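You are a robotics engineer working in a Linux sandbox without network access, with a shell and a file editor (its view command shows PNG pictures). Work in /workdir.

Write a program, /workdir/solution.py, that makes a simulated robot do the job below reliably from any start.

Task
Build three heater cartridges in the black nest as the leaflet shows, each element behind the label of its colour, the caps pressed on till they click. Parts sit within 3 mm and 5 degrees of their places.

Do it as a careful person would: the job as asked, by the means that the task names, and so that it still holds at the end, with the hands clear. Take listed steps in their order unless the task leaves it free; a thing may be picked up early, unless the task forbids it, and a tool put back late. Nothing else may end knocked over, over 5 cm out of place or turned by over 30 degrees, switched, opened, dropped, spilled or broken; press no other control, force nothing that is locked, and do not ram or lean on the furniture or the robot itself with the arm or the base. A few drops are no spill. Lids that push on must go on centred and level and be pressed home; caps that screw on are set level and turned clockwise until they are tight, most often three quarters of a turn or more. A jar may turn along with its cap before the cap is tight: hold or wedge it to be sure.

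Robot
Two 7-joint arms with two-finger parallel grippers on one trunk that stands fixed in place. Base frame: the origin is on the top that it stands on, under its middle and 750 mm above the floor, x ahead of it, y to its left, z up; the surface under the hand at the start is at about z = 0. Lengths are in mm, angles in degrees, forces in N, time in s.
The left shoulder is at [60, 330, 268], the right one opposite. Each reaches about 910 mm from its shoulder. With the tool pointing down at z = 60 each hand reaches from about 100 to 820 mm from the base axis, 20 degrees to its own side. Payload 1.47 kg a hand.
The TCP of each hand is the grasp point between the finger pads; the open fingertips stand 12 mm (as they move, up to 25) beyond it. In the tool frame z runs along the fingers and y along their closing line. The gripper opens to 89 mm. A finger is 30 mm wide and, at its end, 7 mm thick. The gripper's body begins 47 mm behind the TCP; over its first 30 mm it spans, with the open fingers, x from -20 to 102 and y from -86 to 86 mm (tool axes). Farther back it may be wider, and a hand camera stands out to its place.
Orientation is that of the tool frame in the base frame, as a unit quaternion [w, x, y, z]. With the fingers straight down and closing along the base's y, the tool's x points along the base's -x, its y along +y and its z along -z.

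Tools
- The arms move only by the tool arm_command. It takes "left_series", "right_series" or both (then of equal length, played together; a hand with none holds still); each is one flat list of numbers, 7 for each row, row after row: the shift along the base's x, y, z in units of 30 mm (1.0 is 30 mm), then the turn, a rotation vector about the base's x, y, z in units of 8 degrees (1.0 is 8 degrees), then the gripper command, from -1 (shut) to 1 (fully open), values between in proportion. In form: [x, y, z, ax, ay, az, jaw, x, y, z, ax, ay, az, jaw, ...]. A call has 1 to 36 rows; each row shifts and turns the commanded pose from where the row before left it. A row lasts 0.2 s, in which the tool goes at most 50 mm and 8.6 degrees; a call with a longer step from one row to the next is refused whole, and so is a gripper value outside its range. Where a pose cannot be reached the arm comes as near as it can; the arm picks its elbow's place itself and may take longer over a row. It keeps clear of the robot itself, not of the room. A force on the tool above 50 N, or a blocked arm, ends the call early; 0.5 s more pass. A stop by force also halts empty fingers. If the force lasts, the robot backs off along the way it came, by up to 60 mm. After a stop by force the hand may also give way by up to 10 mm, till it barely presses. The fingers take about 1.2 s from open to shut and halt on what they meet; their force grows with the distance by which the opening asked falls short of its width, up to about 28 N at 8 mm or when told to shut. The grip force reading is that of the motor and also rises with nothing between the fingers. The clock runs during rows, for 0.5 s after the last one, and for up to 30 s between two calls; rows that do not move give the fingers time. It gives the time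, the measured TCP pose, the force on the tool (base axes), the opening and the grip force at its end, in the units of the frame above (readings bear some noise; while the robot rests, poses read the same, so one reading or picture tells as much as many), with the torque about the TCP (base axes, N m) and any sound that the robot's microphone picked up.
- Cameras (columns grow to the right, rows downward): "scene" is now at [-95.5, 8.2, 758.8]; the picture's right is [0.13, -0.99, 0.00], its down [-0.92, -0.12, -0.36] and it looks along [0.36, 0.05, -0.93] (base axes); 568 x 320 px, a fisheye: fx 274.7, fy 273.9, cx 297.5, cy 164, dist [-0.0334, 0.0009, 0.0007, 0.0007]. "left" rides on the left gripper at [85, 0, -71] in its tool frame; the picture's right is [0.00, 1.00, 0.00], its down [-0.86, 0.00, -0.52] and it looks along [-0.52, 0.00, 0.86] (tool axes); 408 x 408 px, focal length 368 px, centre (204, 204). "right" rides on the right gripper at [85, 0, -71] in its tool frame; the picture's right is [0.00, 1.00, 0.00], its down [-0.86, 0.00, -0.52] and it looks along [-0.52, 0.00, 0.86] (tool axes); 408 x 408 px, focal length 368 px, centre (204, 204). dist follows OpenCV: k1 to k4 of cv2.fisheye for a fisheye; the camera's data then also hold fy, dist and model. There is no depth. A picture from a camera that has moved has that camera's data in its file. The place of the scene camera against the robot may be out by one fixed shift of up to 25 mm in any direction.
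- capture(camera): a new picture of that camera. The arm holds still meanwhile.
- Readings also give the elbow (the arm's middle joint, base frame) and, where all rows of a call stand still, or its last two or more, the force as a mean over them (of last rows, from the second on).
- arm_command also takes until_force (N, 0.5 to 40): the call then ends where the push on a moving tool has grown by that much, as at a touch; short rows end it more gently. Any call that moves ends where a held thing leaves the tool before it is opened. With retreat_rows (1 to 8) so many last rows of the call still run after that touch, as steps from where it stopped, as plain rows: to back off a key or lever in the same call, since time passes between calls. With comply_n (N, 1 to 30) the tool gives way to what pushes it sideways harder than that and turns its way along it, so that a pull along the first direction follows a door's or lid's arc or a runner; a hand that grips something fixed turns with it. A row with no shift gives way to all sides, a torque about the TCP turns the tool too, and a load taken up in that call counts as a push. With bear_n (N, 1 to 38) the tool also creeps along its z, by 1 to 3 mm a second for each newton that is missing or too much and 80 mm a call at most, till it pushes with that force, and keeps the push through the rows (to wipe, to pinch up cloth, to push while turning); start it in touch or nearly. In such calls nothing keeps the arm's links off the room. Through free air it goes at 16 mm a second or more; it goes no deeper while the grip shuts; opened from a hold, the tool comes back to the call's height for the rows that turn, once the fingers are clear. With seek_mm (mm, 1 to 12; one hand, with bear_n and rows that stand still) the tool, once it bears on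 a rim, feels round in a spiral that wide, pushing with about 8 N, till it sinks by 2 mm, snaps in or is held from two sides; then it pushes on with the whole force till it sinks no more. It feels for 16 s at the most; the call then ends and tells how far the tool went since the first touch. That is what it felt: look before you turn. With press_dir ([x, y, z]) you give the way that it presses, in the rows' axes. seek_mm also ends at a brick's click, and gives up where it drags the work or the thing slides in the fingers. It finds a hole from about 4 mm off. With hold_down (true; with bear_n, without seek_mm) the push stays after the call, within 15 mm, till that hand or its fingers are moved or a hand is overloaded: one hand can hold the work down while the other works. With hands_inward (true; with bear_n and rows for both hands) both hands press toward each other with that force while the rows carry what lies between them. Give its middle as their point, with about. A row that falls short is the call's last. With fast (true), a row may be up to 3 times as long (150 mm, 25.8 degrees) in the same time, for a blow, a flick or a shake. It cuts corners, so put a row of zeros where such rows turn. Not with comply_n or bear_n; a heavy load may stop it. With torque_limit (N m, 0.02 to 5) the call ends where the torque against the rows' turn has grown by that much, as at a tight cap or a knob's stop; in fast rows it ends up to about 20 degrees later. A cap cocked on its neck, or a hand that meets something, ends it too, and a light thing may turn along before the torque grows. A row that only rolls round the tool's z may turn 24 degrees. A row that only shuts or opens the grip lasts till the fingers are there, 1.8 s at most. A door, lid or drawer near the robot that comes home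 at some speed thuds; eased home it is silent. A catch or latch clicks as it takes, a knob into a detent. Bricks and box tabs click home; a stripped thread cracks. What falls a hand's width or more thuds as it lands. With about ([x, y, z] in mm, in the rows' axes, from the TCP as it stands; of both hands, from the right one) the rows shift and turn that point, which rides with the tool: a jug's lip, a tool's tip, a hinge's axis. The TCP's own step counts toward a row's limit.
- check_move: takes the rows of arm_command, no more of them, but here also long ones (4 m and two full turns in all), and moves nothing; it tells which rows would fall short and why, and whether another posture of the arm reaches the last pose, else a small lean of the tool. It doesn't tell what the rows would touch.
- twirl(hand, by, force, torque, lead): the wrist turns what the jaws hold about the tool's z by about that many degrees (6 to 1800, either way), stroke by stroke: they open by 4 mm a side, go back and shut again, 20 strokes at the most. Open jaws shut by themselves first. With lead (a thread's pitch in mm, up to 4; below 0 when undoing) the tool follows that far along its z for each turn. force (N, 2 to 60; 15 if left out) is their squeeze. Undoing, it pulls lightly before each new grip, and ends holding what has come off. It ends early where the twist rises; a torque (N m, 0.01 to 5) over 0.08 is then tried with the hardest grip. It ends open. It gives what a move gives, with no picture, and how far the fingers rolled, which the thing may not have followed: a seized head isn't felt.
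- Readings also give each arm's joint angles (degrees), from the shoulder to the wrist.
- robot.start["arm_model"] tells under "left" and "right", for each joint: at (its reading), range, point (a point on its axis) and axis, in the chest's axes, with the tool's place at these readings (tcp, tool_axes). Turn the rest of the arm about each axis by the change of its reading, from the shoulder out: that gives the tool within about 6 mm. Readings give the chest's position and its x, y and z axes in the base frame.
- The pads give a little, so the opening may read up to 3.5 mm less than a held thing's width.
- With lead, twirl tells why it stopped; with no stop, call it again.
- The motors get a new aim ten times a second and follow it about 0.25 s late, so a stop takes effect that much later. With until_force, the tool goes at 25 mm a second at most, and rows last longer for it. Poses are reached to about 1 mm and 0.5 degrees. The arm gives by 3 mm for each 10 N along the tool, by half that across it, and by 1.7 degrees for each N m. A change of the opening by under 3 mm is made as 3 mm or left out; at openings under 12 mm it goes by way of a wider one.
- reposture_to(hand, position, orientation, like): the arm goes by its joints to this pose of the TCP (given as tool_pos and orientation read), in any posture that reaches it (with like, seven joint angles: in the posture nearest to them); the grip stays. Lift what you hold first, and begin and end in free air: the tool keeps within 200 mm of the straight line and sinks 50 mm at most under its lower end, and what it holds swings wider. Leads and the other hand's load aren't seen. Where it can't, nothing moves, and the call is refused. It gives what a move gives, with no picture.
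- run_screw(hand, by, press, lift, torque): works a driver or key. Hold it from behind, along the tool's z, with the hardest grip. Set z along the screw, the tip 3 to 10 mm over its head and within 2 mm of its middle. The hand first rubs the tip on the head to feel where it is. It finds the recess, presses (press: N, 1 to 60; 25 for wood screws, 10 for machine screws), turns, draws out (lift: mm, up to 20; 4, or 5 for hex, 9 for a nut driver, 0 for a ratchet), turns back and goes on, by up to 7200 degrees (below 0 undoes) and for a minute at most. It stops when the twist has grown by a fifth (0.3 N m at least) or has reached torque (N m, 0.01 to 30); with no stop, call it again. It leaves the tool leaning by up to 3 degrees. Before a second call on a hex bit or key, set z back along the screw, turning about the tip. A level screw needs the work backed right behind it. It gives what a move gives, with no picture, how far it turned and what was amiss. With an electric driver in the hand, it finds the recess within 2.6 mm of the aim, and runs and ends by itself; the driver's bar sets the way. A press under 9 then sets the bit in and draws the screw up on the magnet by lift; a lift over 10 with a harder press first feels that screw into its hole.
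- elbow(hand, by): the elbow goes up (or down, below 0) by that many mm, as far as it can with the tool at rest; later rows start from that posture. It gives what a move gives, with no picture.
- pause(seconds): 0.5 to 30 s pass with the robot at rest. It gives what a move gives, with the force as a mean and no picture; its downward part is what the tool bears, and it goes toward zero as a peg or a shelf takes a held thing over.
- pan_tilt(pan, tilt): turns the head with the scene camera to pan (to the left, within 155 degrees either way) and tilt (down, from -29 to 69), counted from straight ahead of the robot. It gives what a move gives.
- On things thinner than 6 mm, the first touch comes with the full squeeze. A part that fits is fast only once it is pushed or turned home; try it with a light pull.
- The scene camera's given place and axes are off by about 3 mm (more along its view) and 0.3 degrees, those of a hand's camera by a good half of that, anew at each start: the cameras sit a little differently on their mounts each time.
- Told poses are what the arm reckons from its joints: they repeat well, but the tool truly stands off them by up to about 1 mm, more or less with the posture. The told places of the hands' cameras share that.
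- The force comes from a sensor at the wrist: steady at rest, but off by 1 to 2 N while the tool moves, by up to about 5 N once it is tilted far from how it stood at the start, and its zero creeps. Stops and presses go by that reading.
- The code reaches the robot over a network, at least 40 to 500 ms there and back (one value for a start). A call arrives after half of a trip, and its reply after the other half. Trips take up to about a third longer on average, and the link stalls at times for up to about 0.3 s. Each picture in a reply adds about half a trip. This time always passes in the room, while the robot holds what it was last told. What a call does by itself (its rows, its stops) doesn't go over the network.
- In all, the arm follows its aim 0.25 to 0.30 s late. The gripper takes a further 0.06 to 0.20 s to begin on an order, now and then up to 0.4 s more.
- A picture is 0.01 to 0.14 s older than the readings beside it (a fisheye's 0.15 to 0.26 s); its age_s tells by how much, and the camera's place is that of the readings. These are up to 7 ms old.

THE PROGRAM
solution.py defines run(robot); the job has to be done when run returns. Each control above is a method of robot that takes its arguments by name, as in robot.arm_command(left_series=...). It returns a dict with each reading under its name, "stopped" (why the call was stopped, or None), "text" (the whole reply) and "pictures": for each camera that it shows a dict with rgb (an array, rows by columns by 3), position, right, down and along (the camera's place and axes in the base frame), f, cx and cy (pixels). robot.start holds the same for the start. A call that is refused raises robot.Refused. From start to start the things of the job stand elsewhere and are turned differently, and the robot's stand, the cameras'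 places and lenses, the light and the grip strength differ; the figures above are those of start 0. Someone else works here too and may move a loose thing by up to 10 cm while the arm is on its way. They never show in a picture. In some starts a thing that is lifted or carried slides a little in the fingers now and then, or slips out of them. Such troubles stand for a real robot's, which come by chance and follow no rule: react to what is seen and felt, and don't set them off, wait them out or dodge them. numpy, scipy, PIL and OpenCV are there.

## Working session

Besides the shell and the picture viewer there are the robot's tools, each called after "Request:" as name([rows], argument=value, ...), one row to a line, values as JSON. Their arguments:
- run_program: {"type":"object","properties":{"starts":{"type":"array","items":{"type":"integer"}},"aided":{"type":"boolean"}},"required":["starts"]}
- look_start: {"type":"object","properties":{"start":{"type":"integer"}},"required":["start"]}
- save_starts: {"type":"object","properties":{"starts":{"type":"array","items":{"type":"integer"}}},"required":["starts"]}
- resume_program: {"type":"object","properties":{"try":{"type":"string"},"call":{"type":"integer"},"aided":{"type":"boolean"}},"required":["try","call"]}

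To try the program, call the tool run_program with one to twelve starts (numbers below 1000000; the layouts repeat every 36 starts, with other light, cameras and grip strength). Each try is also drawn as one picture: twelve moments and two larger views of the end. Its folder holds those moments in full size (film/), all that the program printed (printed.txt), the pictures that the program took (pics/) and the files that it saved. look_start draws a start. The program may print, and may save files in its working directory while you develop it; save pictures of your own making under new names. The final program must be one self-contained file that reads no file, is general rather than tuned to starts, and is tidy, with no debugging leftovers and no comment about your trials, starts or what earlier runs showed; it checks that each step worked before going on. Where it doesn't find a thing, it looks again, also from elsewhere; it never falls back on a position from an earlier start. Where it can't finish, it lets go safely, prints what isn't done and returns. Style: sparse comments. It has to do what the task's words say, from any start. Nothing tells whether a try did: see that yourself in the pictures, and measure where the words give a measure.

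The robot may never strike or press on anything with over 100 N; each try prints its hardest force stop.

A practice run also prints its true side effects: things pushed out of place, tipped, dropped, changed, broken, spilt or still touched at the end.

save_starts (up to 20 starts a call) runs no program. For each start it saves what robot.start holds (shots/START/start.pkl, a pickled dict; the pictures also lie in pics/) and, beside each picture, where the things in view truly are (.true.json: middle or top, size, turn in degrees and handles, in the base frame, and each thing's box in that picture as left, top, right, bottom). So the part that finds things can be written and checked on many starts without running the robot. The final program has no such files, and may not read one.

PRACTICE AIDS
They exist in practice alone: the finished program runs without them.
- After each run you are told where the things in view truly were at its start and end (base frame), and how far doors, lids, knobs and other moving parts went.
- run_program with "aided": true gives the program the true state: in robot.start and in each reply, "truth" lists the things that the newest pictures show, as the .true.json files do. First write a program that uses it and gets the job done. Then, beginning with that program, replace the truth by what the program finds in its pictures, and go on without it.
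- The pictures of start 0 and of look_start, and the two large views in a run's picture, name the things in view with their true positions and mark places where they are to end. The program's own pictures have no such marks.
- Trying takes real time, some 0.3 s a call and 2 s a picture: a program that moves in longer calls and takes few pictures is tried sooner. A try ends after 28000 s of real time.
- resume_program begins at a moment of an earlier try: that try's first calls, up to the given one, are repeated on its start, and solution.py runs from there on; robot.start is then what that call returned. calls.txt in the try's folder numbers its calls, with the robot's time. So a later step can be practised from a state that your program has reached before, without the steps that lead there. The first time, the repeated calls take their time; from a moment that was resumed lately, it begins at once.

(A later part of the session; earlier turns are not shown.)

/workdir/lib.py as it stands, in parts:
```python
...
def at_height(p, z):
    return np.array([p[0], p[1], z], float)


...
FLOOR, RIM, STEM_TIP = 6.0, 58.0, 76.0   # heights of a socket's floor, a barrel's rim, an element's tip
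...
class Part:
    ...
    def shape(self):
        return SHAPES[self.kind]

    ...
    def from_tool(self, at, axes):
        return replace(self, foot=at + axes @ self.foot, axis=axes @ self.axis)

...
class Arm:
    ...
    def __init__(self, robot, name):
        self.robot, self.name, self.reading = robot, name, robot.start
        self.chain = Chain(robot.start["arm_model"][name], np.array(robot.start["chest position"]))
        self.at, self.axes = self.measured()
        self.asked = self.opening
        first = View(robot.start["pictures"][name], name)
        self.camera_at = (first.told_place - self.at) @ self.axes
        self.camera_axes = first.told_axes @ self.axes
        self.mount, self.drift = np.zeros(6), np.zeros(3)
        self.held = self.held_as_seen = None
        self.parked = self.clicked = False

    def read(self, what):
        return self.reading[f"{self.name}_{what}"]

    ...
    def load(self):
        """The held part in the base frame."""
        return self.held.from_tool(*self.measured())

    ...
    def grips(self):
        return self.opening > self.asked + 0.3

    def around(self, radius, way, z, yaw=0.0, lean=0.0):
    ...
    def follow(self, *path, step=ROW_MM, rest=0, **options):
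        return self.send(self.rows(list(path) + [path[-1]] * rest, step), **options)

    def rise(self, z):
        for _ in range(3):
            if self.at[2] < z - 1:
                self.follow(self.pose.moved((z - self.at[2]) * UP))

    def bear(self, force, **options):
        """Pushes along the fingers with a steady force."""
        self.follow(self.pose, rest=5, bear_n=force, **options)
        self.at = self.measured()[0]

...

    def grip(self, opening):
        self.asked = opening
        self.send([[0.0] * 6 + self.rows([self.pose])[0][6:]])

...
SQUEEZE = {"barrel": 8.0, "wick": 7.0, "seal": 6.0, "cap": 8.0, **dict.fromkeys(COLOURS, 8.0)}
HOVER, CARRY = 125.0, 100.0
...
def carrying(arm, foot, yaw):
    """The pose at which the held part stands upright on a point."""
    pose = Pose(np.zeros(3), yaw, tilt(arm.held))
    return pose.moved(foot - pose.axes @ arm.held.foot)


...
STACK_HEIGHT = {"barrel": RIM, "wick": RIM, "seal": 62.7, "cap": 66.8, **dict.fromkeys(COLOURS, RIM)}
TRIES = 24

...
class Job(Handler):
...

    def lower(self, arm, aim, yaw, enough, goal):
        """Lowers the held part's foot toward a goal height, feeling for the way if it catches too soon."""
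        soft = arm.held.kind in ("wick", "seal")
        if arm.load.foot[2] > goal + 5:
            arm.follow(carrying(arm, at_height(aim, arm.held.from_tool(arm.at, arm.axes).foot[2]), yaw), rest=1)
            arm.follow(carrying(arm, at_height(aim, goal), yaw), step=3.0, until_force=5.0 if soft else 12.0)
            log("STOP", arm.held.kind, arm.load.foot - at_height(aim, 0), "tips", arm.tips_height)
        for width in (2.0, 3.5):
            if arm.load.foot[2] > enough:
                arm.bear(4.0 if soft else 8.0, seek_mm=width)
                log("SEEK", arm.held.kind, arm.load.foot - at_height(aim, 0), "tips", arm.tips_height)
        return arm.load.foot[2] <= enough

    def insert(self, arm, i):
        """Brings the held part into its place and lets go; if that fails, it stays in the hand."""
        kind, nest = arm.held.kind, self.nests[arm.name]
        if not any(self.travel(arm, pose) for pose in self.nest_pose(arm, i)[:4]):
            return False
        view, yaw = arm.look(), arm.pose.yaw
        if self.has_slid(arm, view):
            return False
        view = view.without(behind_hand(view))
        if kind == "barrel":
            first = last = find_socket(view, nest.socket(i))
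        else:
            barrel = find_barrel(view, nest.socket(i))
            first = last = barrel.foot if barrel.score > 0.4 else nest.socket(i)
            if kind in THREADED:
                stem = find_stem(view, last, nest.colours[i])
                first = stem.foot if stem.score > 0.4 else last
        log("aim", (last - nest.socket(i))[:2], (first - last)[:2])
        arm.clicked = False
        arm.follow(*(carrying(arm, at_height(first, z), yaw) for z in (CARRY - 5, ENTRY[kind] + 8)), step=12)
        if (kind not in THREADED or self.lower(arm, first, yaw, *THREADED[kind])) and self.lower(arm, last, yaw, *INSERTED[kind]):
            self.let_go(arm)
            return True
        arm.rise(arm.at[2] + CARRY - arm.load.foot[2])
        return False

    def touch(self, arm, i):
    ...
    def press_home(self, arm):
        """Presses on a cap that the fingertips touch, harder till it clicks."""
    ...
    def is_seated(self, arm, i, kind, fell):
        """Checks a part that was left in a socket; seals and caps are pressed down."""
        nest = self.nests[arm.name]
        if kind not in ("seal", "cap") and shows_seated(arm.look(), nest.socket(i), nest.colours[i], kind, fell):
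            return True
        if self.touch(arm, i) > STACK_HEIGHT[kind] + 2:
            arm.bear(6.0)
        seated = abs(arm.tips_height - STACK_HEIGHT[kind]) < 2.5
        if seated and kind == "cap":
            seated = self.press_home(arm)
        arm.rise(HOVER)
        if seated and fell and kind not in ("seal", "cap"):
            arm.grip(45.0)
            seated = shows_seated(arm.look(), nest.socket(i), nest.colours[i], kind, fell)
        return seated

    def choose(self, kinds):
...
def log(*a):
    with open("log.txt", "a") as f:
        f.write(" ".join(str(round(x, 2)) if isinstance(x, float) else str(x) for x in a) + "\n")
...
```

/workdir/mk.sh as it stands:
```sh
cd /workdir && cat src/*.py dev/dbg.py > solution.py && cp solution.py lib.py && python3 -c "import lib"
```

```bash
cd /workdir; python3 - <<'EOF'
p='src/40_arm.py'; s=open(p).read()
s=s.replace("self.parked = self.clicked = False","self.parked = self.clicked = self.eased = False")
s=s.replace("        return self.opening > self.asked + 0.3\n","        return self.eased or self.opening > self.asked + 0.3\n")
s=s.replace('''    def grip(self, opening):
        self.asked = opening
''','''    def grip(self, opening, eased=False):
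        self.asked, self.eased = opening, eased
''')
open(p,'w').write(s)
p='src/50_job.py'; s=open(p).read()
a=s.index("    def lower(self, arm"); b=s.index("    def insert(self, arm")
s=s[:a]+'''    def descend(self, arm, aim, yaw, goal):
        """Lowers the held part's foot toward a goal height till it meets something."""
        if arm.load.foot[2] > goal + 5:
            arm.follow(carrying(arm, at_height(aim, arm.held.from_tool(arm.at, arm.axes).foot[2]), yaw), rest=1)
            arm.follow(carrying(arm, at_height(aim, goal), yaw), step=3.0, until_force=5.0 if arm.held.kind in SOFT else 12.0)
            log("STOP", arm.held.kind, arm.load.foot - at_height(aim, 0), "tips", arm.tips_height, "w", arm.opening)

    def lower(self, arm, aim, yaw, enough, goal):
        """Brings the held part's foot down far enough, feeling for the way if it catches too soon."""
        self.descend(arm, aim, yaw, goal)
        if arm.held.kind == "wick" and not arm.eased and arm.load.foot[2] < STEM_TIP - 1.2:
            # the squeeze narrows its bore, so that it would bind on the stem
            arm.grip(arm.asked + 3.5, eased=True)
            log("EASED", arm.opening, arm.read("grip_force"))
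            self.descend(arm, aim, yaw, goal)
        for width in (2.0, 3.5):
            if arm.load.foot[2] > enough:
                arm.bear(4.0 if arm.held.kind in SOFT else 8.0, seek_mm=width)
                log("SEEK", arm.held.kind, arm.load.foot - at_height(aim, 0), "tips", arm.tips_height)
        return arm.load.foot[2] <= enough

'''+s[b:]
s=s.replace("TRIES = 24",'SOFT = ("wick", "seal")\nTRIES = 24')
s=s.replace('''        arm.rise(arm.at[2] + CARRY - arm.load.foot[2])
        return False''','''        arm.rise(arm.at[2] + CARRY - arm.load.foot[2])
        arm.grip(arm.held.shape.grip_width - SQUEEZE[kind])
        return False''')
s=s.replace('''            seated = self.press_home(arm)
        arm.rise(HOVER)
        if seated and fell and kind not in ("seal", "cap"):
            arm.grip(45.0)
''','''            seated = self.press_home(arm)
        if not seated and arm.grips:
            arm.grip(45.0)
        arm.rise(HOVER)
        if seated and fell and kind not in ("seal", "cap"):
            arm.grip(45.0)
''')
open(p,'w').write(s)
EOF
sh mk.sh; printf '\nSTEPS = STEPS[:3]\n' | cat lib.py - > solution.py; sed -n '/def is_seated/,/return seated/p' src/50_job.py
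```

```text
    def is_seated(self, arm, i, kind, fell):
        """Checks a part that was left in a socket; seals and caps are pressed down."""
        nest = self.nests[arm.name]
        if kind not in ("seal", "cap") and shows_seated(arm.look(), nest.socket(i), nest.colours[i], kind, fell):
            return True
        if self.touch(arm, i) > STACK_HEIGHT[kind] + 2:
            arm.bear(6.0)
        seated = abs(arm.tips_height - STACK_HEIGHT[kind]) < 2.5
        if seated and kind == "cap":
            seated = self.press_home(arm)
        if not seated and arm.grips:
            arm.grip(45.0)
        arm.rise(HOVER)
        if seated and fell and kind not in ("seal", "cap"):
            arm.grip(45.0)
            seated = shows_seated(arm.look(), nest.socket(i), nest.colours[i], kind, fell)
        return seated
```

Request:
run_program(starts=[182,22,23,29], aided=true)

```text
start 182: the program ran to its end; ended at 350 s after 224 calls; force stops 0; side effects: none; picture: runs/024_start182/film.png
truly, at the start (base frame, mm): cartridge barrel middle [399.0, 476.0, 26.0], turned 72.0 degrees; wick tube middle [341.0, -8.0, 20.0], turned -126.0 degrees; cartridge barrel middle [380.0, 200.0, 26.0], turned 41.0 degrees; yellow heater element middle [330.0, 271.0, 33.0], turned -120.0 degrees; wick tube middle [291.0, -153.0, 20.0], turned 11.0 degrees; silicone seal middle [216.0, 97.0, 4.0], turned 113.0 degrees; cartridge barrel middle [149.0, 122.0, 26.0], turned 36.0 degrees; wick tube middle [262.0, 282.0, 20.0], turned -180.0 degrees; silicone seal middle [429.0, 77.0, 4.0], turned 153.0 degrees; end cap middle [99.0, -105.0, 8.0], turned -94.0 degrees; end cap middle [347.0, -98.0, 8.0], turned -76.0 degrees; end cap middle [345.0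, -226.0, 8.0], turned -132.0 degrees; leaflet middle [579.0, 48.0, 133.0], turned -87.0 degrees
truly, at the end (base frame, mm): cartridge barrel middle [297.0, 120.0, 32.0], turned 7.0 degrees; red heater element middle [297.0, 182.0, 43.0], turned -142.0 degrees; wick tube middle [297.0, 120.0, 35.0], turned -112.0 degrees; cartridge barrel middle [297.0, 58.0, 32.0], turned 13.0 degrees; yellow heater element middle [297.0, 121.0, 43.0], turned -148.0 degrees; silicone seal middle [216.0, 97.0, 4.0], turned 113.0 degrees; cartridge barrel middle [297.0, 182.0, 32.0], turned 72.0 degrees; wick tube middle [297.0, 182.0, 35.0], turned 159.0 degrees; end cap middle [99.0, -105.0, 8.0], turned -94.0 degrees; end cap middle [347.0, -98.0, 8.0], turned -76.0 degrees; end cap middle [345.0, -226.0, 8.0], turned -132.0 degrees; stock carton middle [647.0, -400.0, 50.0], turned -87.0 degrees
Not done: still to be fitted are 3 x seal, 3 x cap

start 22: the program ran to its end; ended at 380 s after 248 calls; force stops 0; side effects: none; picture: runs/024_start22/film.png
truly, at the start (base frame, mm): cartridge barrel middle [196.0, 267.0, 26.0], turned 180.0 degrees; red heater element middle [415.0, 73.0, 33.0], turned -48.0 degrees; wick tube middle [359.0, -216.0, 20.0], turned -178.0 degrees; cartridge barrel middle [105.0, 101.0, 26.0], turned 57.0 degrees; yellow heater element middle [445.0, 149.0, 33.0], turned -105.0 degrees; wick tube middle [143.0, -238.0, 20.0], turned -41.0 degrees; cartridge barrel middle [407.0, -55.0, 26.0], turned -4.0 degrees; blue heater element middle [308.0, 197.0, 33.0], turned -101.0 degrees; wick tube middle [375.0, -151.0, 20.0], turned -89.0 degrees; end cap middle [403.0, -287.0, 8.0], turned -88.0 degrees; end cap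 middle [465.0, -370.0, 8.0], turned -115.0 degrees; leaflet middle [602.0, -101.0, 133.0], turned -87.0 degrees; stock carton middle [647.0, -600.0, 50.0], turned -87.0 degrees
truly, at the end (base frame, mm): cartridge barrel middle [298.0, -142.0, 32.0], turned 111.0 degrees; red heater element middle [298.0, -19.0, 43.0], turned -68.0 degrees; silicone seal middle [387.0, -341.0, 4.0], turned -156.0 degrees; cartridge barrel middle [298.0, -18.0, 32.0], turned 80.0 degrees; yellow heater element middle [298.0, -81.0, 43.0], turned -139.0 degrees; silicone seal middle [296.0, -382.0, 4.0], turned 3.0 degrees; cartridge barrel middle [298.0, -80.0, 32.0], turned -15.0 degrees; blue heater element middle [298.0, -142.0, 43.0], turned -136.0 degrees; wick tube middle [297.0, -81.0, 35.0], turned -79.0 degrees; silicone seal middle [290.0, -282.0, 4.0], turned 48.0 degrees; end cap middle [211.0, -458.0, 8.0], turned -86.0 degrees; end cap middle [403.0, -287.0, 8.0], turned -88.0 degrees; end cap middle [465.0, -370.0, 8.0], turned -115.0 degrees; leaflet middle [602.0, -101.0, 133.0], turned -87.0 degrees
Not done: still to be fitted are 3 x seal, 3 x cap

start 23: the program ran to its end; ended at 353 s after 209 calls; force stops 0; side effects: none; picture: runs/024_start23/film.png
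truly, at the start (base frame, mm): cartridge barrel middle [433.0, 342.0, 26.0], turned -97.0 degrees; red heater element middle [367.0, 182.0, 33.0], turned -119.0 degrees; wick tube middle [366.0, -64.0, 20.0], turned -165.0 degrees; silicone seal middle [415.0, -55.0, 4.0], turned 12.0 degrees; cartridge barrel middle [257.0, -167.0, 26.0], turned -177.0 degrees; yellow heater element middle [287.0, 340.0, 33.0], turned -116.0 degrees; wick tube middle [393.0, 5.0, 20.0], turned -64.0 degrees; silicone seal middle [432.0, -354.0, 4.0], turned 58.0 degrees; cartridge barrel middle [180.0, 34.0, 26.0], turned 38.0 degrees; blue heater element middle [313.0, 201.0, 33.0], turned 42.0 degrees; wick tube middle [98.0, -125.0, 20.0], turned 123.0 degrees; silicone seal middle [420.0, 79.0, 4.0], turned 141.0 degrees; end cap middle [210.0, -316.0, 8.0], turned -66.0 degrees; end cap middle [364.0, -231.0, 8.0], turned -31.0 degrees; end cap middle [463.0, -268.0, 8.0], turned -123.0 degrees; leaflet middle [631.0, 67.0, 133.0], turned -89.0 degrees
truly, at the end (base frame, mm): cartridge barrel middle [297.0, 20.0, 32.0], turned -152.0 degrees; red heater element middle [298.0, 82.0, 43.0], turned -141.0 degrees; wick tube middle [297.0, 19.0, 35.0], turned -172.0 degrees; cartridge barrel middle [296.0, -42.0, 32.0], turned -168.0 degrees; yellow heater element middle [297.0, 19.0, 43.0], turned -169.0 degrees; wick tube middle [297.0, 83.0, 35.0], turned -43.0 degrees; silicone seal middle [432.0, -354.0, 4.0], turned 58.0 degrees; cartridge barrel middle [297.0, 82.0, 32.0], turned 59.0 degrees; blue heater element middle [296.0, -43.0, 43.0], turned 12.0 degrees; wick tube middle [297.0, -43.0, 35.0], turned 104.0 degrees; end cap middle [210.0, -316.0, 8.0], turned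 -66.0 degrees; end cap middle [364.0, -231.0, 8.0], turned -31.0 degrees; end cap middle [463.0, -268.0, 8.0], turned -123.0 degrees; stock carton middle [647.0, -500.0, 50.0], turned -87.0 degrees
Not done: still to be fitted are 3 x seal, 3 x cap

start 29: the program ran to its end; ended at 409 s after 249 calls; force stops 0; side effects: none; picture: runs/024_start29/film.png
truly, at the start (base frame, mm): cartridge barrel middle [447.0, 131.0, 26.0], turned -14.0 degrees; red heater element middle [237.0, 286.0, 33.0], turned 124.0 degrees; wick tube middle [404.0, -252.0, 20.0], turned -112.0 degrees; silicone seal middle [514.0, -242.0, 4.0], turned 1.0 degrees; cartridge barrel middle [184.0, 102.0, 26.0], turned -167.0 degrees; yellow heater element middle [422.0, 259.0, 33.0], turned -114.0 degrees; wick tube middle [182.0, -196.0, 20.0], turned -52.0 degrees; silicone seal middle [186.0, -150.0, 4.0], turned 1.0 degrees; blue heater element middle [147.0, 226.0, 33.0], turned 16.0 degrees; wick tube middle [403.0, -33.0, 20.0], turned 160.0 degrees; silicone seal middle [386.0, 71.0, 4.0], turned 81.0 degrees; end cap middle [197.0, -260.0, 8.0], turned -66.0 degrees; end cap middle [276.0, -285.0, 8.0], turned -67.0 degrees; end cap middle [244.0, -127.0, 8.0], turned -130.0 degrees; leaflet middle [594.0, 53.0, 133.0], turned -87.0 degrees; stock carton middle [647.0, -450.0, 50.0], turned -87.0 degrees
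truly, at the end (base frame, mm): cartridge barrel middle [298.0, 70.0, 32.0], turned -35.0 degrees; wick tube middle [297.0, 7.0, 35.0], turned -82.0 degrees; silicone seal middle [514.0, -242.0, 4.0], turned 1.0 degrees; cartridge barrel middle [298.0, 132.0, 32.0], turned -145.0 degrees; yellow heater element middle [298.0, 71.0, 43.0], turned -151.0 degrees; wick tube middle [297.0, 71.0, 35.0], turned -34.0 degrees; silicone seal middle [186.0, -150.0, 4.0], turned 1.0 degrees; cartridge barrel middle [297.0, 7.0, 32.0], turned -128.0 degrees; blue heater element middle [297.0, 7.0, 43.0], turned 12.0 degrees; wick tube middle [298.0, 133.0, 35.0], turned 144.0 degrees; silicone seal middle [386.0, 71.0, 4.0], turned 81.0 degrees; end cap middle [197.0, -260.0, 8.0], turned -66.0 degrees; end cap middle [276.0, -285.0, 8.0], turned -67.0 degrees; end cap middle [244.0, -127.0, 8.0], turned -130.0 degrees; stock carton middle [647.0, -450.0, 50.0], turned -87.0 degrees
Not done: still to be fitted are 3 x seal, 3 x cap
```

```bash
cd /workdir; sh mk.sh; wc -l solution.py src/*.py; ls runs | tail -8; for d in runs/024_*; do echo == $d; grep -E "EASED|STOP|SEEK" $d/log.txt | cut -c1-200 | head -20; done
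```

```text
  1869 solution.py
    64 src/00_head.py
    88 src/10_view.py
   100 src/15_edges.py
   109 src/20_nest.py
   258 src/30_parts.py
    49 src/35_hand.py
   158 src/37_bench.py
    96 src/38_fallen.py
   212 src/40_arm.py
   708 src/50_job.py
  3711 total
023_start182
023_start22
023_start23
023_start29
024_start182
024_start22
024_start23
024_start29
== runs/024_start182
STOP barrel [ 0.08  0.09 22.32] tips 52.16 w 31.2
SEEK barrel [-0.32  0.65  6.13] tips 35.96
STOP barrel [ 0.05 -0.1   5.76] tips 35.36 w 31.2
STOP barrel [ 0.13 -0.13 23.08] tips 52.86 w 31.2
SEEK barrel [ 0.08 -0.01  5.98] tips 35.76
STOP yellow [ 0.99 -0.93  9.9 ] tips 61.5 w 7.7
STOP red [ 0.46 -1.34  9.88] tips 62.19 w 7.9
STOP blue [ 1.16 -0.79  9.89] tips 62.49 w 7.9
STOP wick [ 0.45  0.55 72.72] tips 100.92 w 20.0
EASED 20.0 5.0
STOP wick [ 0.35  0.75 70.02] tips 98.22 w 20.0
SEEK wick [ 0.27 -1.33 32.22] tips 60.43
STOP wick [-0.01  0.98 29.32] tips 57.53 w 20.9
STOP wick [ 0.58 -0.49 72.89] tips 101.12 w 19.6
EASED 22.4 0.0
STOP wick [-0.34  0.09 66.29] tips 94.57 w 22.4
STOP wick [ 0.05  1.02 29.09] tips 57.37 w 22.4
STOP wick [ 0.74 -0.21 72.25] tips 100.41 w 19.1
EASED 22.0 0.2
STOP wick [-0.73  0.59 66.65] tips 94.86 w 22.0
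== runs/024_start22
STOP barrel [ 0.49 -0.06  5.94] tips 35.84 w 30.9
STOP barrel [ 0.86 -0.44 23.15] tips 52.62 w 32.1
SEEK barrel [ 0.28 -0.17  6.25] tips 35.72
STOP barrel [ 0.37 -1.08  5.85] tips 35.08 w 31.5
STOP blue [ 0.93 -1.54  9.8 ] tips 62.01 w 7.5
STOP red [ 0.71 -1.26  9.78] tips 62.11 w 7.5
STOP yellow [ 0.48 -1.32  9.96] tips 61.78 w 8.1
STOP wick [ 0.12  0.44 73.6 ] tips 101.31 w 19.5
EASED 21.3 0.0
STOP wick [-0.27 -0.51 65.8 ] tips 93.54 w 21.3
STOP wick [ 0.22 -0.3  30.5 ] tips 58.24 w 21.3
STOP wick [ 1.17  0.22 73.42] tips 101.31 w 19.5
EASED 21.3 0.0
STOP wick [-0.63 -0.15 66.02] tips 93.94 w 21.3
STOP wick [-0.85  0.24 30.52] tips 58.44 w 21.3
STOP wick [ 0.78 -0.14 73.61] tips 101.81 w 19.5
EASED 20.7 0.1
STOP wick [-0.87 -0.36 66.21] tips 94.43 w 20.7
STOP wick [-0.13  0.41 30.22] tips 58.43 w 20.7
== runs/024_start23
STOP barrel [0.67 0.13 5.85] tips 35.66 w 31.2
STOP barrel [0.37 0.16 5.72] tips 36.09 w 31.6
STOP barrel [ 0.29  0.32 23.33] tips 53.09 w 31.6
SEEK barrel [-0.01  0.11  5.83] tips 35.59
STOP yellow [ 0.63 -0.85  9.8 ] tips 61.58 w 8.0
STOP blue [ 0.7  -1.05 10.08] tips 62.08 w 8.0
STOP red [ 1.52 -0.95  9.84] tips 61.88 w 8.0
STOP wick [ 0.67 -0.43 73.2 ] tips 101.52 w 19.6
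EASED 19.6 4.7
STOP wick [-0.58  0.14 73.11] tips 101.47 w 22.4
SEEK wick [-0.38  0.24 29.11] tips 57.43
STOP wick [ 0.54 -0.68 73.44] tips 101.32 w 20.0
EASED 20.0 5.4
STOP wick [ 0.15 -0.09 72.84] tips 100.72 w 20.0
SEEK wick [-0.91  2.28 31.05] tips 58.93
STOP wick [ 0.62 -0.2  29.74] tips 57.63 w 20.4
STOP wick [ 0.49  0.47 73.  ] tips 101.32 w 20.0
EASED 20.0 5.8
STOP wick [ 0.18  0.34 72.31] tips 100.62 w 20.0
SEEK wick [-1.38 -1.03 29.9 ] tips 58.23
== runs/024_start29
STOP barrel [ 0.2  -0.16 22.87] tips 52.73 w 30.8
SEEK barrel [ 0.07 -0.44  5.97] tips 35.83
STOP barrel [ 0.24 -0.55  6.31] tips 35.66 w 31.2
STOP barrel [ 0.04  0.05 22.41] tips 52.53 w 30.8
SEEK barrel [-0.92 -0.05  5.91] tips 36.03
STOP yellow [ 0.63 -0.26  9.93] tips 61.6 w 7.6
STOP red [ 0.75 -0.15 10.39] tips 62.18 w 8.0
STOP blue [ 1.16 -1.    9.96] tips 62.18 w 8.0
STOP wick [ 0.56 -0.54 73.66] tips 101.71 w 19.2
EASED 22.4 0.0
STOP wick [-0.24  0.56 65.66] tips 93.77 w 22.4
STOP wick [-0.33  0.18 30.16] tips 58.2 w 16.0
STOP wick [-0.05  0.3  73.06] tips 100.72 w 19.9
EASED 19.9 4.4
STOP wick [ 0.65  0.1  70.86] tips 98.52 w 20.3
SEEK wick [ 0.87 -0.2  30.66] tips 58.33
STOP wick [ 0.28 -0.2  73.59] tips 101.92 w 19.6
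EASED 22.4 0.0
STOP wick [ 0.03  0.84 66.29] tips 94.67 w 22.4
STOP wick [-0.53  0.14 29.89] tips 58.2 w 15.6
```

```bash
cd /workdir; cat src/00_head.py src/10_view.py src/15_edges.py src/20_nest.py
```

```text
"""Builds three heater cartridges: barrels, elements, wick tubes, seals, caps."""
import copy
import itertools
import math
from dataclasses import dataclass, replace

import cv2
import numpy as np
from scipy import ndimage
from scipy.linalg import block_diag
from scipy.optimize import least_squares, minimize
from scipy.spatial.transform import Rotation

UP = np.array([0.0, 0.0, 1.0])
HANDS = ("left", "right")
COLOURS = ("red", "yellow", "blue")


def unit(v):
    v = np.asarray(v, float)
    return v / (np.linalg.norm(v, axis=-1, keepdims=True) + 1e-12)


def norm(v):
    return float(np.linalg.norm(v))


def wrap(angle):
    return (angle + 180.0) % 360.0 - 180.0


def heading(angle):
    return np.array([math.cos(math.radians(angle)), math.sin(math.radians(angle)), 0.0])


def bearing(v):
    return math.degrees(math.atan2(v[1], v[0]))


def turn(rotvec):
    """Rotation matrix of a rotation vector in degrees."""
    return cv2.Rodrigues(np.radians(np.asarray(rotvec, float)))[0]


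def turn_between(a, b):
    return Rotation.from_matrix(b @ a.T).as_rotvec(degrees=True)


def angle_between(a, b):
    return math.degrees(math.acos(np.clip(unit(a) @ unit(b), -1, 1)))


def at_height(p, z):
    return np.array([p[0], p[1], z], float)


class Trouble(Exception):
    """The job cannot go on."""


class Dropped(Exception):
    """A part has left the fingers."""


# ---------------------------------------------------------------- pictures

class View:
    """A picture together with its camera's geometry."""

    def __init__(self, data, camera):
        self.camera = camera
        self.told_place = np.array(data["position"], float)
        u, _, v = np.linalg.svd(np.array([data["right"], data["down"], data["along"]], float))
        self.told_axes = u @ v
        self.place, self.axes, self.drift = self.told_place, self.told_axes, np.zeros(3)
        self.focal = np.array([data["f"], data.get("fy", data["f"])], float)
        self.centre = np.array([data["cx"], data["cy"]], float) - 0.5
        self.dist = data.get("dist") if data.get("model") == "fisheye" else None
        self.rgb = np.asarray(data["rgb"])[..., :3].astype(np.float32)
        self.size = np.array(self.rgb.shape[1::-1])
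        self.covered = None
        self._tints = None

    def without(self, mask):
        """The same view with the masked pixels taken as out of sight."""
        other = copy.copy(self)
        other.covered = mask.astype(np.float32)
        return other

    def correct(self, mount):
        """Applies a mounting error: shift (mm) and turn (degrees) in the camera's axes."""
        self.place = self.told_place - self.drift + mount[:3] @ self.told_axes
        self.axes = turn(mount[3:]) @ self.told_axes
        return self

    def _bend(self, t):
        k = self.dist
        return t * (1 + k[0] * t ** 2 + k[1] * t ** 4 + k[2] * t ** 6 + k[3] * t ** 8)

    def project(self, points):
        q = (np.asarray(points, float) - self.place) @ self.axes.T
        if self.dist is None:
            return self.centre + self.focal * q[..., :2] / np.maximum(q[..., 2:], 1.0)
        r = np.linalg.norm(q[..., :2], axis=-1, keepdims=True) + 1e-9
        return self.centre + self.focal * q[..., :2] / r * self._bend(np.arctan2(r, q[..., 2:]))

    def on_plane(self, pixels, z):
        q = (np.asarray(pixels, float) - self.centre) / self.focal
        if self.dist is not None:
            r = np.linalg.norm(q, axis=-1, keepdims=True) + 1e-9
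            t = r
            for _ in range(6):
                t = t + r - self._bend(t)
            q = q / r * np.tan(np.minimum(t, 1.5))
        ray = np.concatenate([q, np.ones_like(q[..., :1])], -1) @ self.axes
        return self.place + ray * (z - self.place[2]) / np.minimum(ray[..., 2:], -1e-3)

    def shows(self, pixels, margin=1.0):
        inside = np.all((pixels >= margin) & (pixels <= self.size - 1 - margin), axis=-1)
        return inside if self.covered is None else inside & (self.sample(pixels, self.covered) < 0.01)

    def sample(self, pixels, image=None):
        image = self.rgb if image is None else image
        at = [pixels[..., 1], pixels[..., 0]]
        if image.ndim == 2:
            return ndimage.map_coordinates(image, at, order=1, mode="nearest", output=np.float32)
        return np.stack([self.sample(pixels, image[..., c]) for c in range(image.shape[2])], -1)

    def scale(self, point):
        """Pixels per millimetre at a point."""
        return self.focal[0] / norm(point - self.place)

    @property
    def tints(self):
        """Masks of the green table top and of the three colours; white-balanced log ratios."""
        if self._tints is None:
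            rgb = cv2.GaussianBlur(self.rgb, (0, 0), 0.8) + 6
            gr, gb = np.log(rgb[..., 1] / rgb[..., 0]), np.log(rgb[..., 1] / rgb[..., 2])
            green = (gr > 0.13) & (gr < 0.55) & (gb > -0.12) & (gb < 0.3)
            if green.mean() > 0.05:
                gb = gb - np.clip(np.median(gb[green]) - 0.06, -0.08, 0.08)
                gr = gr - np.clip(np.percentile(gr[green], 70) - 0.29, -0.05, 0.06)
            light = rgb.mean(-1) - 6
            self._tints = {
                "table": (gr > 0.115) & (gb > -0.13) & (gb < 0.3) & (light > 14) & (light < 190),
                "red": (gr < -0.45) & (gb < 0.3),
                "yellow": (gb > 0.6) & (gr < 0.05) & (gr > -0.45),
                "blue": (gb < -0.3) & (gr > 0.1),
                "gr": gr, "gb": gb, "light": light}
        return self._tints


# ---------------------------------------------------------------- edge fitting

@dataclass
class Outline:
    """Model points in a thing's own axes, with the way in which their edge runs."""
    points: np.ndarray
    runs: np.ndarray
    swell: np.ndarray

    @staticmethod
    def join(parts):
        return Outline(*(np.concatenate([getattr(p, n) for p in parts]) for n in ("points", "runs", "swell")))

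    def only(self, keep):
        return Outline(self.points[keep], self.runs[keep], self.swell[keep])


def ring(radius, z, count, centre=(0.0, 0.0), swell=0.0):
    a = np.arange(count) * 2 * math.pi / count
    out = np.column_stack([np.cos(a), np.sin(a), 0 * a])
    return Outline(out * radius + [*centre, z], np.cross(UP, out), np.full(count, swell))


def rectangle(x0, x1, y0, y1, z, spacing):
    corners = np.array([[x0, y0, z], [x1, y0, z], [x1, y1, z], [x0, y1, z], [x0, y0, z]], float)
    sides = []
    for a, b in zip(corners, corners[1:]):
        s = np.arange(2.0, norm(b - a) - 1.9, spacing)[:, None]
        sides.append(Outline(a + s * unit(b - a), unit(b - a) + 0 * s, np.zeros(len(s))))
    return Outline.join(sides)


def image_normals(view, points, runs):
    pixels = view.project(points)
    along = unit(view.project(points + 0.1 * runs) - pixels)
    return pixels, np.column_stack([along[:, 1], -along[:, 0]])


def contrast(view, pixels, normals):
    """Relative change of colour across an edge at these pixels."""
    a, b = view.sample(pixels + 0.8 * normals), view.sample(pixels - 0.8 * normals)
    return np.linalg.norm(a - b, axis=-1) / np.sqrt((a + b).mean(-1) / 2 + 20)


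def find_edges(view, pixels, normals, reach):
    """The offset of the nearest clear edge along each normal, and how clear it is (0 to 1)."""
    offsets = np.arange(-reach - 0.5, reach + 0.51, 0.25)
    g = contrast(view, pixels[:, None] + offsets[:, None] * normals[:, None], normals[:, None])
    g = ndimage.gaussian_filter1d(g, 1.5, axis=1, mode="nearest")
    mid = g[:, 1:-1]
    peaks = np.where((mid >= g[:, :-2]) & (mid > g[:, 2:]), mid, 0)
    k = np.argmax(np.minimum(peaks, 4 + 0.1 * peaks) / (1 + (offsets[1:-1] / reach) ** 2), axis=1)
    i = np.arange(len(k))
    left, top, right = g[i, k], g[i, k + 1], g[i, k + 2]
    found = offsets[k + 1] + 0.125 * np.clip((right - left) / (2 * top - left - right + 1e-6), -1, 1)
    return found, np.clip((peaks[i, k] - 0.4) / 1.2, 0, 1) * view.shows(pixels, reach + 1)


def fit_edges(model, start, spread, reaches):
    """Fits parameters to edges; model(x) gives (view, points, runs, swell) for each picture.

    The parameters are held to zero with the given spreads. Returns them with the
    share of the visible model points that lie on an edge.
    """
    x, spread, share = np.array(start, float), np.array(spread, float), 0.0
    for reach in reaches:
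        aims = []
        for view, points, runs, _ in model(x):
            pixels, normals = image_normals(view, points, runs)
            found, weight = find_edges(view, pixels, normals, reach)
            aims.append((pixels + found[:, None] * normals, normals, weight, view.shows(pixels, reach + 1)))
        weight, shown = (np.concatenate([aim[k] for aim in aims]) for k in (2, 3))

        def misses(v):
            return np.concatenate([((view.project(points) - aim[0]) * aim[1]).sum(1) + swell
                                   for (view, points, _, swell), aim in zip(model(v), aims)])

        for _ in range(4):
            miss = misses(x)
            slopes = np.column_stack([(misses(x + d) - miss) / 0.01 for d in 0.01 * np.eye(len(x))])
            w = weight / (1 + (miss / (0.25 * reach)) ** 2)
            x -= np.linalg.solve((slopes.T * w) @ slopes + np.diag(1 / spread ** 2),
                                 (slopes.T * w) @ miss + x / spread ** 2)
        share = float(np.sum((np.abs(misses(x)) < 0.8) * np.minimum(2 * weight, 1)) / max(shown.sum(), 1))
    return x, share


def best_shift(view, points, runs, shifts):
    """The shift among those given that lays the points on the strongest edges."""
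    _, normals = image_normals(view, points, runs)
    pixels = view.project(points + shifts[:, None])
    strength = np.minimum(contrast(view, pixels, normals[None]), 3) * view.shows(pixels)
    return shifts[np.argmax(strength.mean(1))]


def shift_grid(reach, step, first=(1, 0, 0), second=(0, 1, 0)):
    s = np.arange(-reach, reach + 1e-6, step)
    return np.array([a * np.array(first) + b * np.array(second) for a in s for b in s if a * a + b * b <= reach ** 2 * 1.1])


# ---------------------------------------------------------------- the nest

NEST_TOP, PITCH, SOCKET_R = 24.0, 62.0, 16.5
NEST_FRONT, NEST_BACK, NEST_HALF = -39.85, 27.7, 94.7
LABEL_X, LABEL_HALF = -30.0, (7.2, 23.2)
FLOOR, RIM, STEM_TIP = 6.0, 58.0, 76.0   # heights of a socket's floor, a barrel's rim, an element's tip


@dataclass
class Nest:
    centre: np.ndarray
    yaw: float
    colours: tuple

    def point(self, x, y, z=0.0):
        """Nest coordinates (from the middle socket's rim; labels at -x) to the base frame."""
        x, y, z = (np.asarray(v, float)[..., None] for v in (x, y, z))
        return self.centre + x * heading(self.yaw) + y * heading(self.yaw + 90) + z * UP

    def socket(self, i):
        return self.point(0, (i - 1) * PITCH)

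    def box(self, xs, ys, zs):
        return self.point(*np.reshape(np.meshgrid(xs, ys, zs), (3, -1)))

    def pieces(self):
        return [self.box((NEST_FRONT - 2, NEST_BACK + 2), (-NEST_HALF - 2, NEST_HALF + 2), (1, -NEST_TOP)),
                self.box((-23, 11), (-123, 123), (-17, -NEST_TOP))]

    def label(self, i):
        return self.box(LABEL_X + LABEL_HALF[0] * np.array([-1, 1]), (i - 1) * PITCH + LABEL_HALF[1] * np.array([-1, 1]), 0)

    def ears(self):
        return [(*self.point(-6, y)[:2], radius, 0, high) for y in (-108, 108) for radius, high in ((18, 6), (5, 9))]

    def beside(self, points):
        """How far points lie outside the block, seen from above; below zero over it."""
        local = (points - self.point((NEST_FRONT + NEST_BACK) / 2, 0)) @ turn([0, 0, self.yaw])
        out = np.abs(local[..., :2]) - ((NEST_BACK - NEST_FRONT) / 2, NEST_HALF)
        return np.linalg.norm(np.maximum(out, 0), axis=-1) + np.minimum(out.max(-1), 0)


def nest_likeness(view, nest):
    def share(mask, x, y, z=0.0):
        pixels = view.project(nest.point(*np.meshgrid(x, y), z))
        return float(np.mean(view.sample(pixels, mask.astype(np.float32)) * view.shows(pixels)))

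    t = view.tints
    labels = [share(t[c], LABEL_X + np.arange(-5, 6, 2.5), (i - 1) * PITCH + np.arange(-20, 21, 4))
              for i, c in enumerate(nest.colours)]
    along = np.arange(-85, 86, 10)
    body = share(~t["table"] & (t["light"] < 130), np.arange(-15, 24, 6), along)
    around = share(t["table"], [-70, 60], along, -NEST_TOP)
    return min(np.mean(labels) / 0.7, 1) * body * min(around / 0.7, 1)


def find_nest(views):
    """Looks for three coloured labels in a row on a dark block."""
    best, best_score = None, 0.5
    for view in views:
        spots = []
        for colour in COLOURS:
            mask = cv2.morphologyEx(view.tints[colour].astype(np.uint8), cv2.MORPH_CLOSE, np.ones((3, 3)))
            _, _, stats, centres = cv2.connectedComponentsWithStats(mask)
            places = view.on_plane(centres[1:], NEST_TOP)
            spots.append([(colour, p) for p, area in zip(places, stats[1:, 4])
                          if 80 < area / view.scale(p) ** 2 < 1200 and norm(p) < 700])
        for trio in itertools.product(*spots):
            for a, b, c in itertools.permutations(trio):
                if abs(norm(c[1] - a[1]) - 2 * PITCH) > 16 or norm((a[1] + c[1]) / 2 - b[1]) > 12:
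                    continue
                yaw = bearing(c[1] - a[1]) - 90
                nest = Nest((a[1] + b[1] + c[1]) / 3 - LABEL_X * heading(yaw), yaw, (a[0], b[0], c[0]))
                score = nest_likeness(view, nest) * (0.8 if view.camera == "scene" else 1)
                if score > best_score:
                    best, best_score = nest, score
    return best


def nest_outline():
    parts = [rectangle(NEST_FRONT, NEST_BACK, -NEST_HALF, NEST_HALF, 0.0, 5.0)]
    for y in (-PITCH, 0.0, PITCH):
        parts.append(ring(SOCKET_R, 0.0, 36, (0.0, y)))
        parts.append(rectangle(LABEL_X - LABEL_HALF[0], LABEL_X + LABEL_HALF[0],
                               y - LABEL_HALF[1], y + LABEL_HALF[1], 0.5, 3.0))
    return Outline.join(parts)


def calibrate(views, nest):
    """Finds a hand camera's mounting error and the nest from pictures at several wrist angles."""
    outline = nest_outline()
    axes = turn([0, 0, nest.yaw])
    spread = np.array([3, 3, 3, 0.3, 0.3, 0.3, 20, 20, 0.02, 0.02, 3])

    def model(x):
        r = turn(x[8:11]) @ axes
        points = nest.centre + [x[6], x[7], 0] + outline.points @ r.T
        return [(view.correct(x[:6]), points, outline.runs @ r.T, 0.0) for view in views]

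    seen = [view.project(points + best_shift(view, points, runs, shift_grid(16, 1)))[::9]
            for view, points, runs, _ in model(np.zeros(11))]

    def misses(x):
        return np.concatenate([0.1 * (m[0].project(m[1][::9]) - s).ravel() for m, s in zip(model(x), seen)] + [x / spread])

    x, share = fit_edges(model, least_squares(misses, np.zeros(11)).x, spread, (5, 4, 3, 2, 1.5))
    return x[:6], Nest(nest.centre + [x[6], x[7], 0], nest.yaw + x[10], nest.colours), share
```

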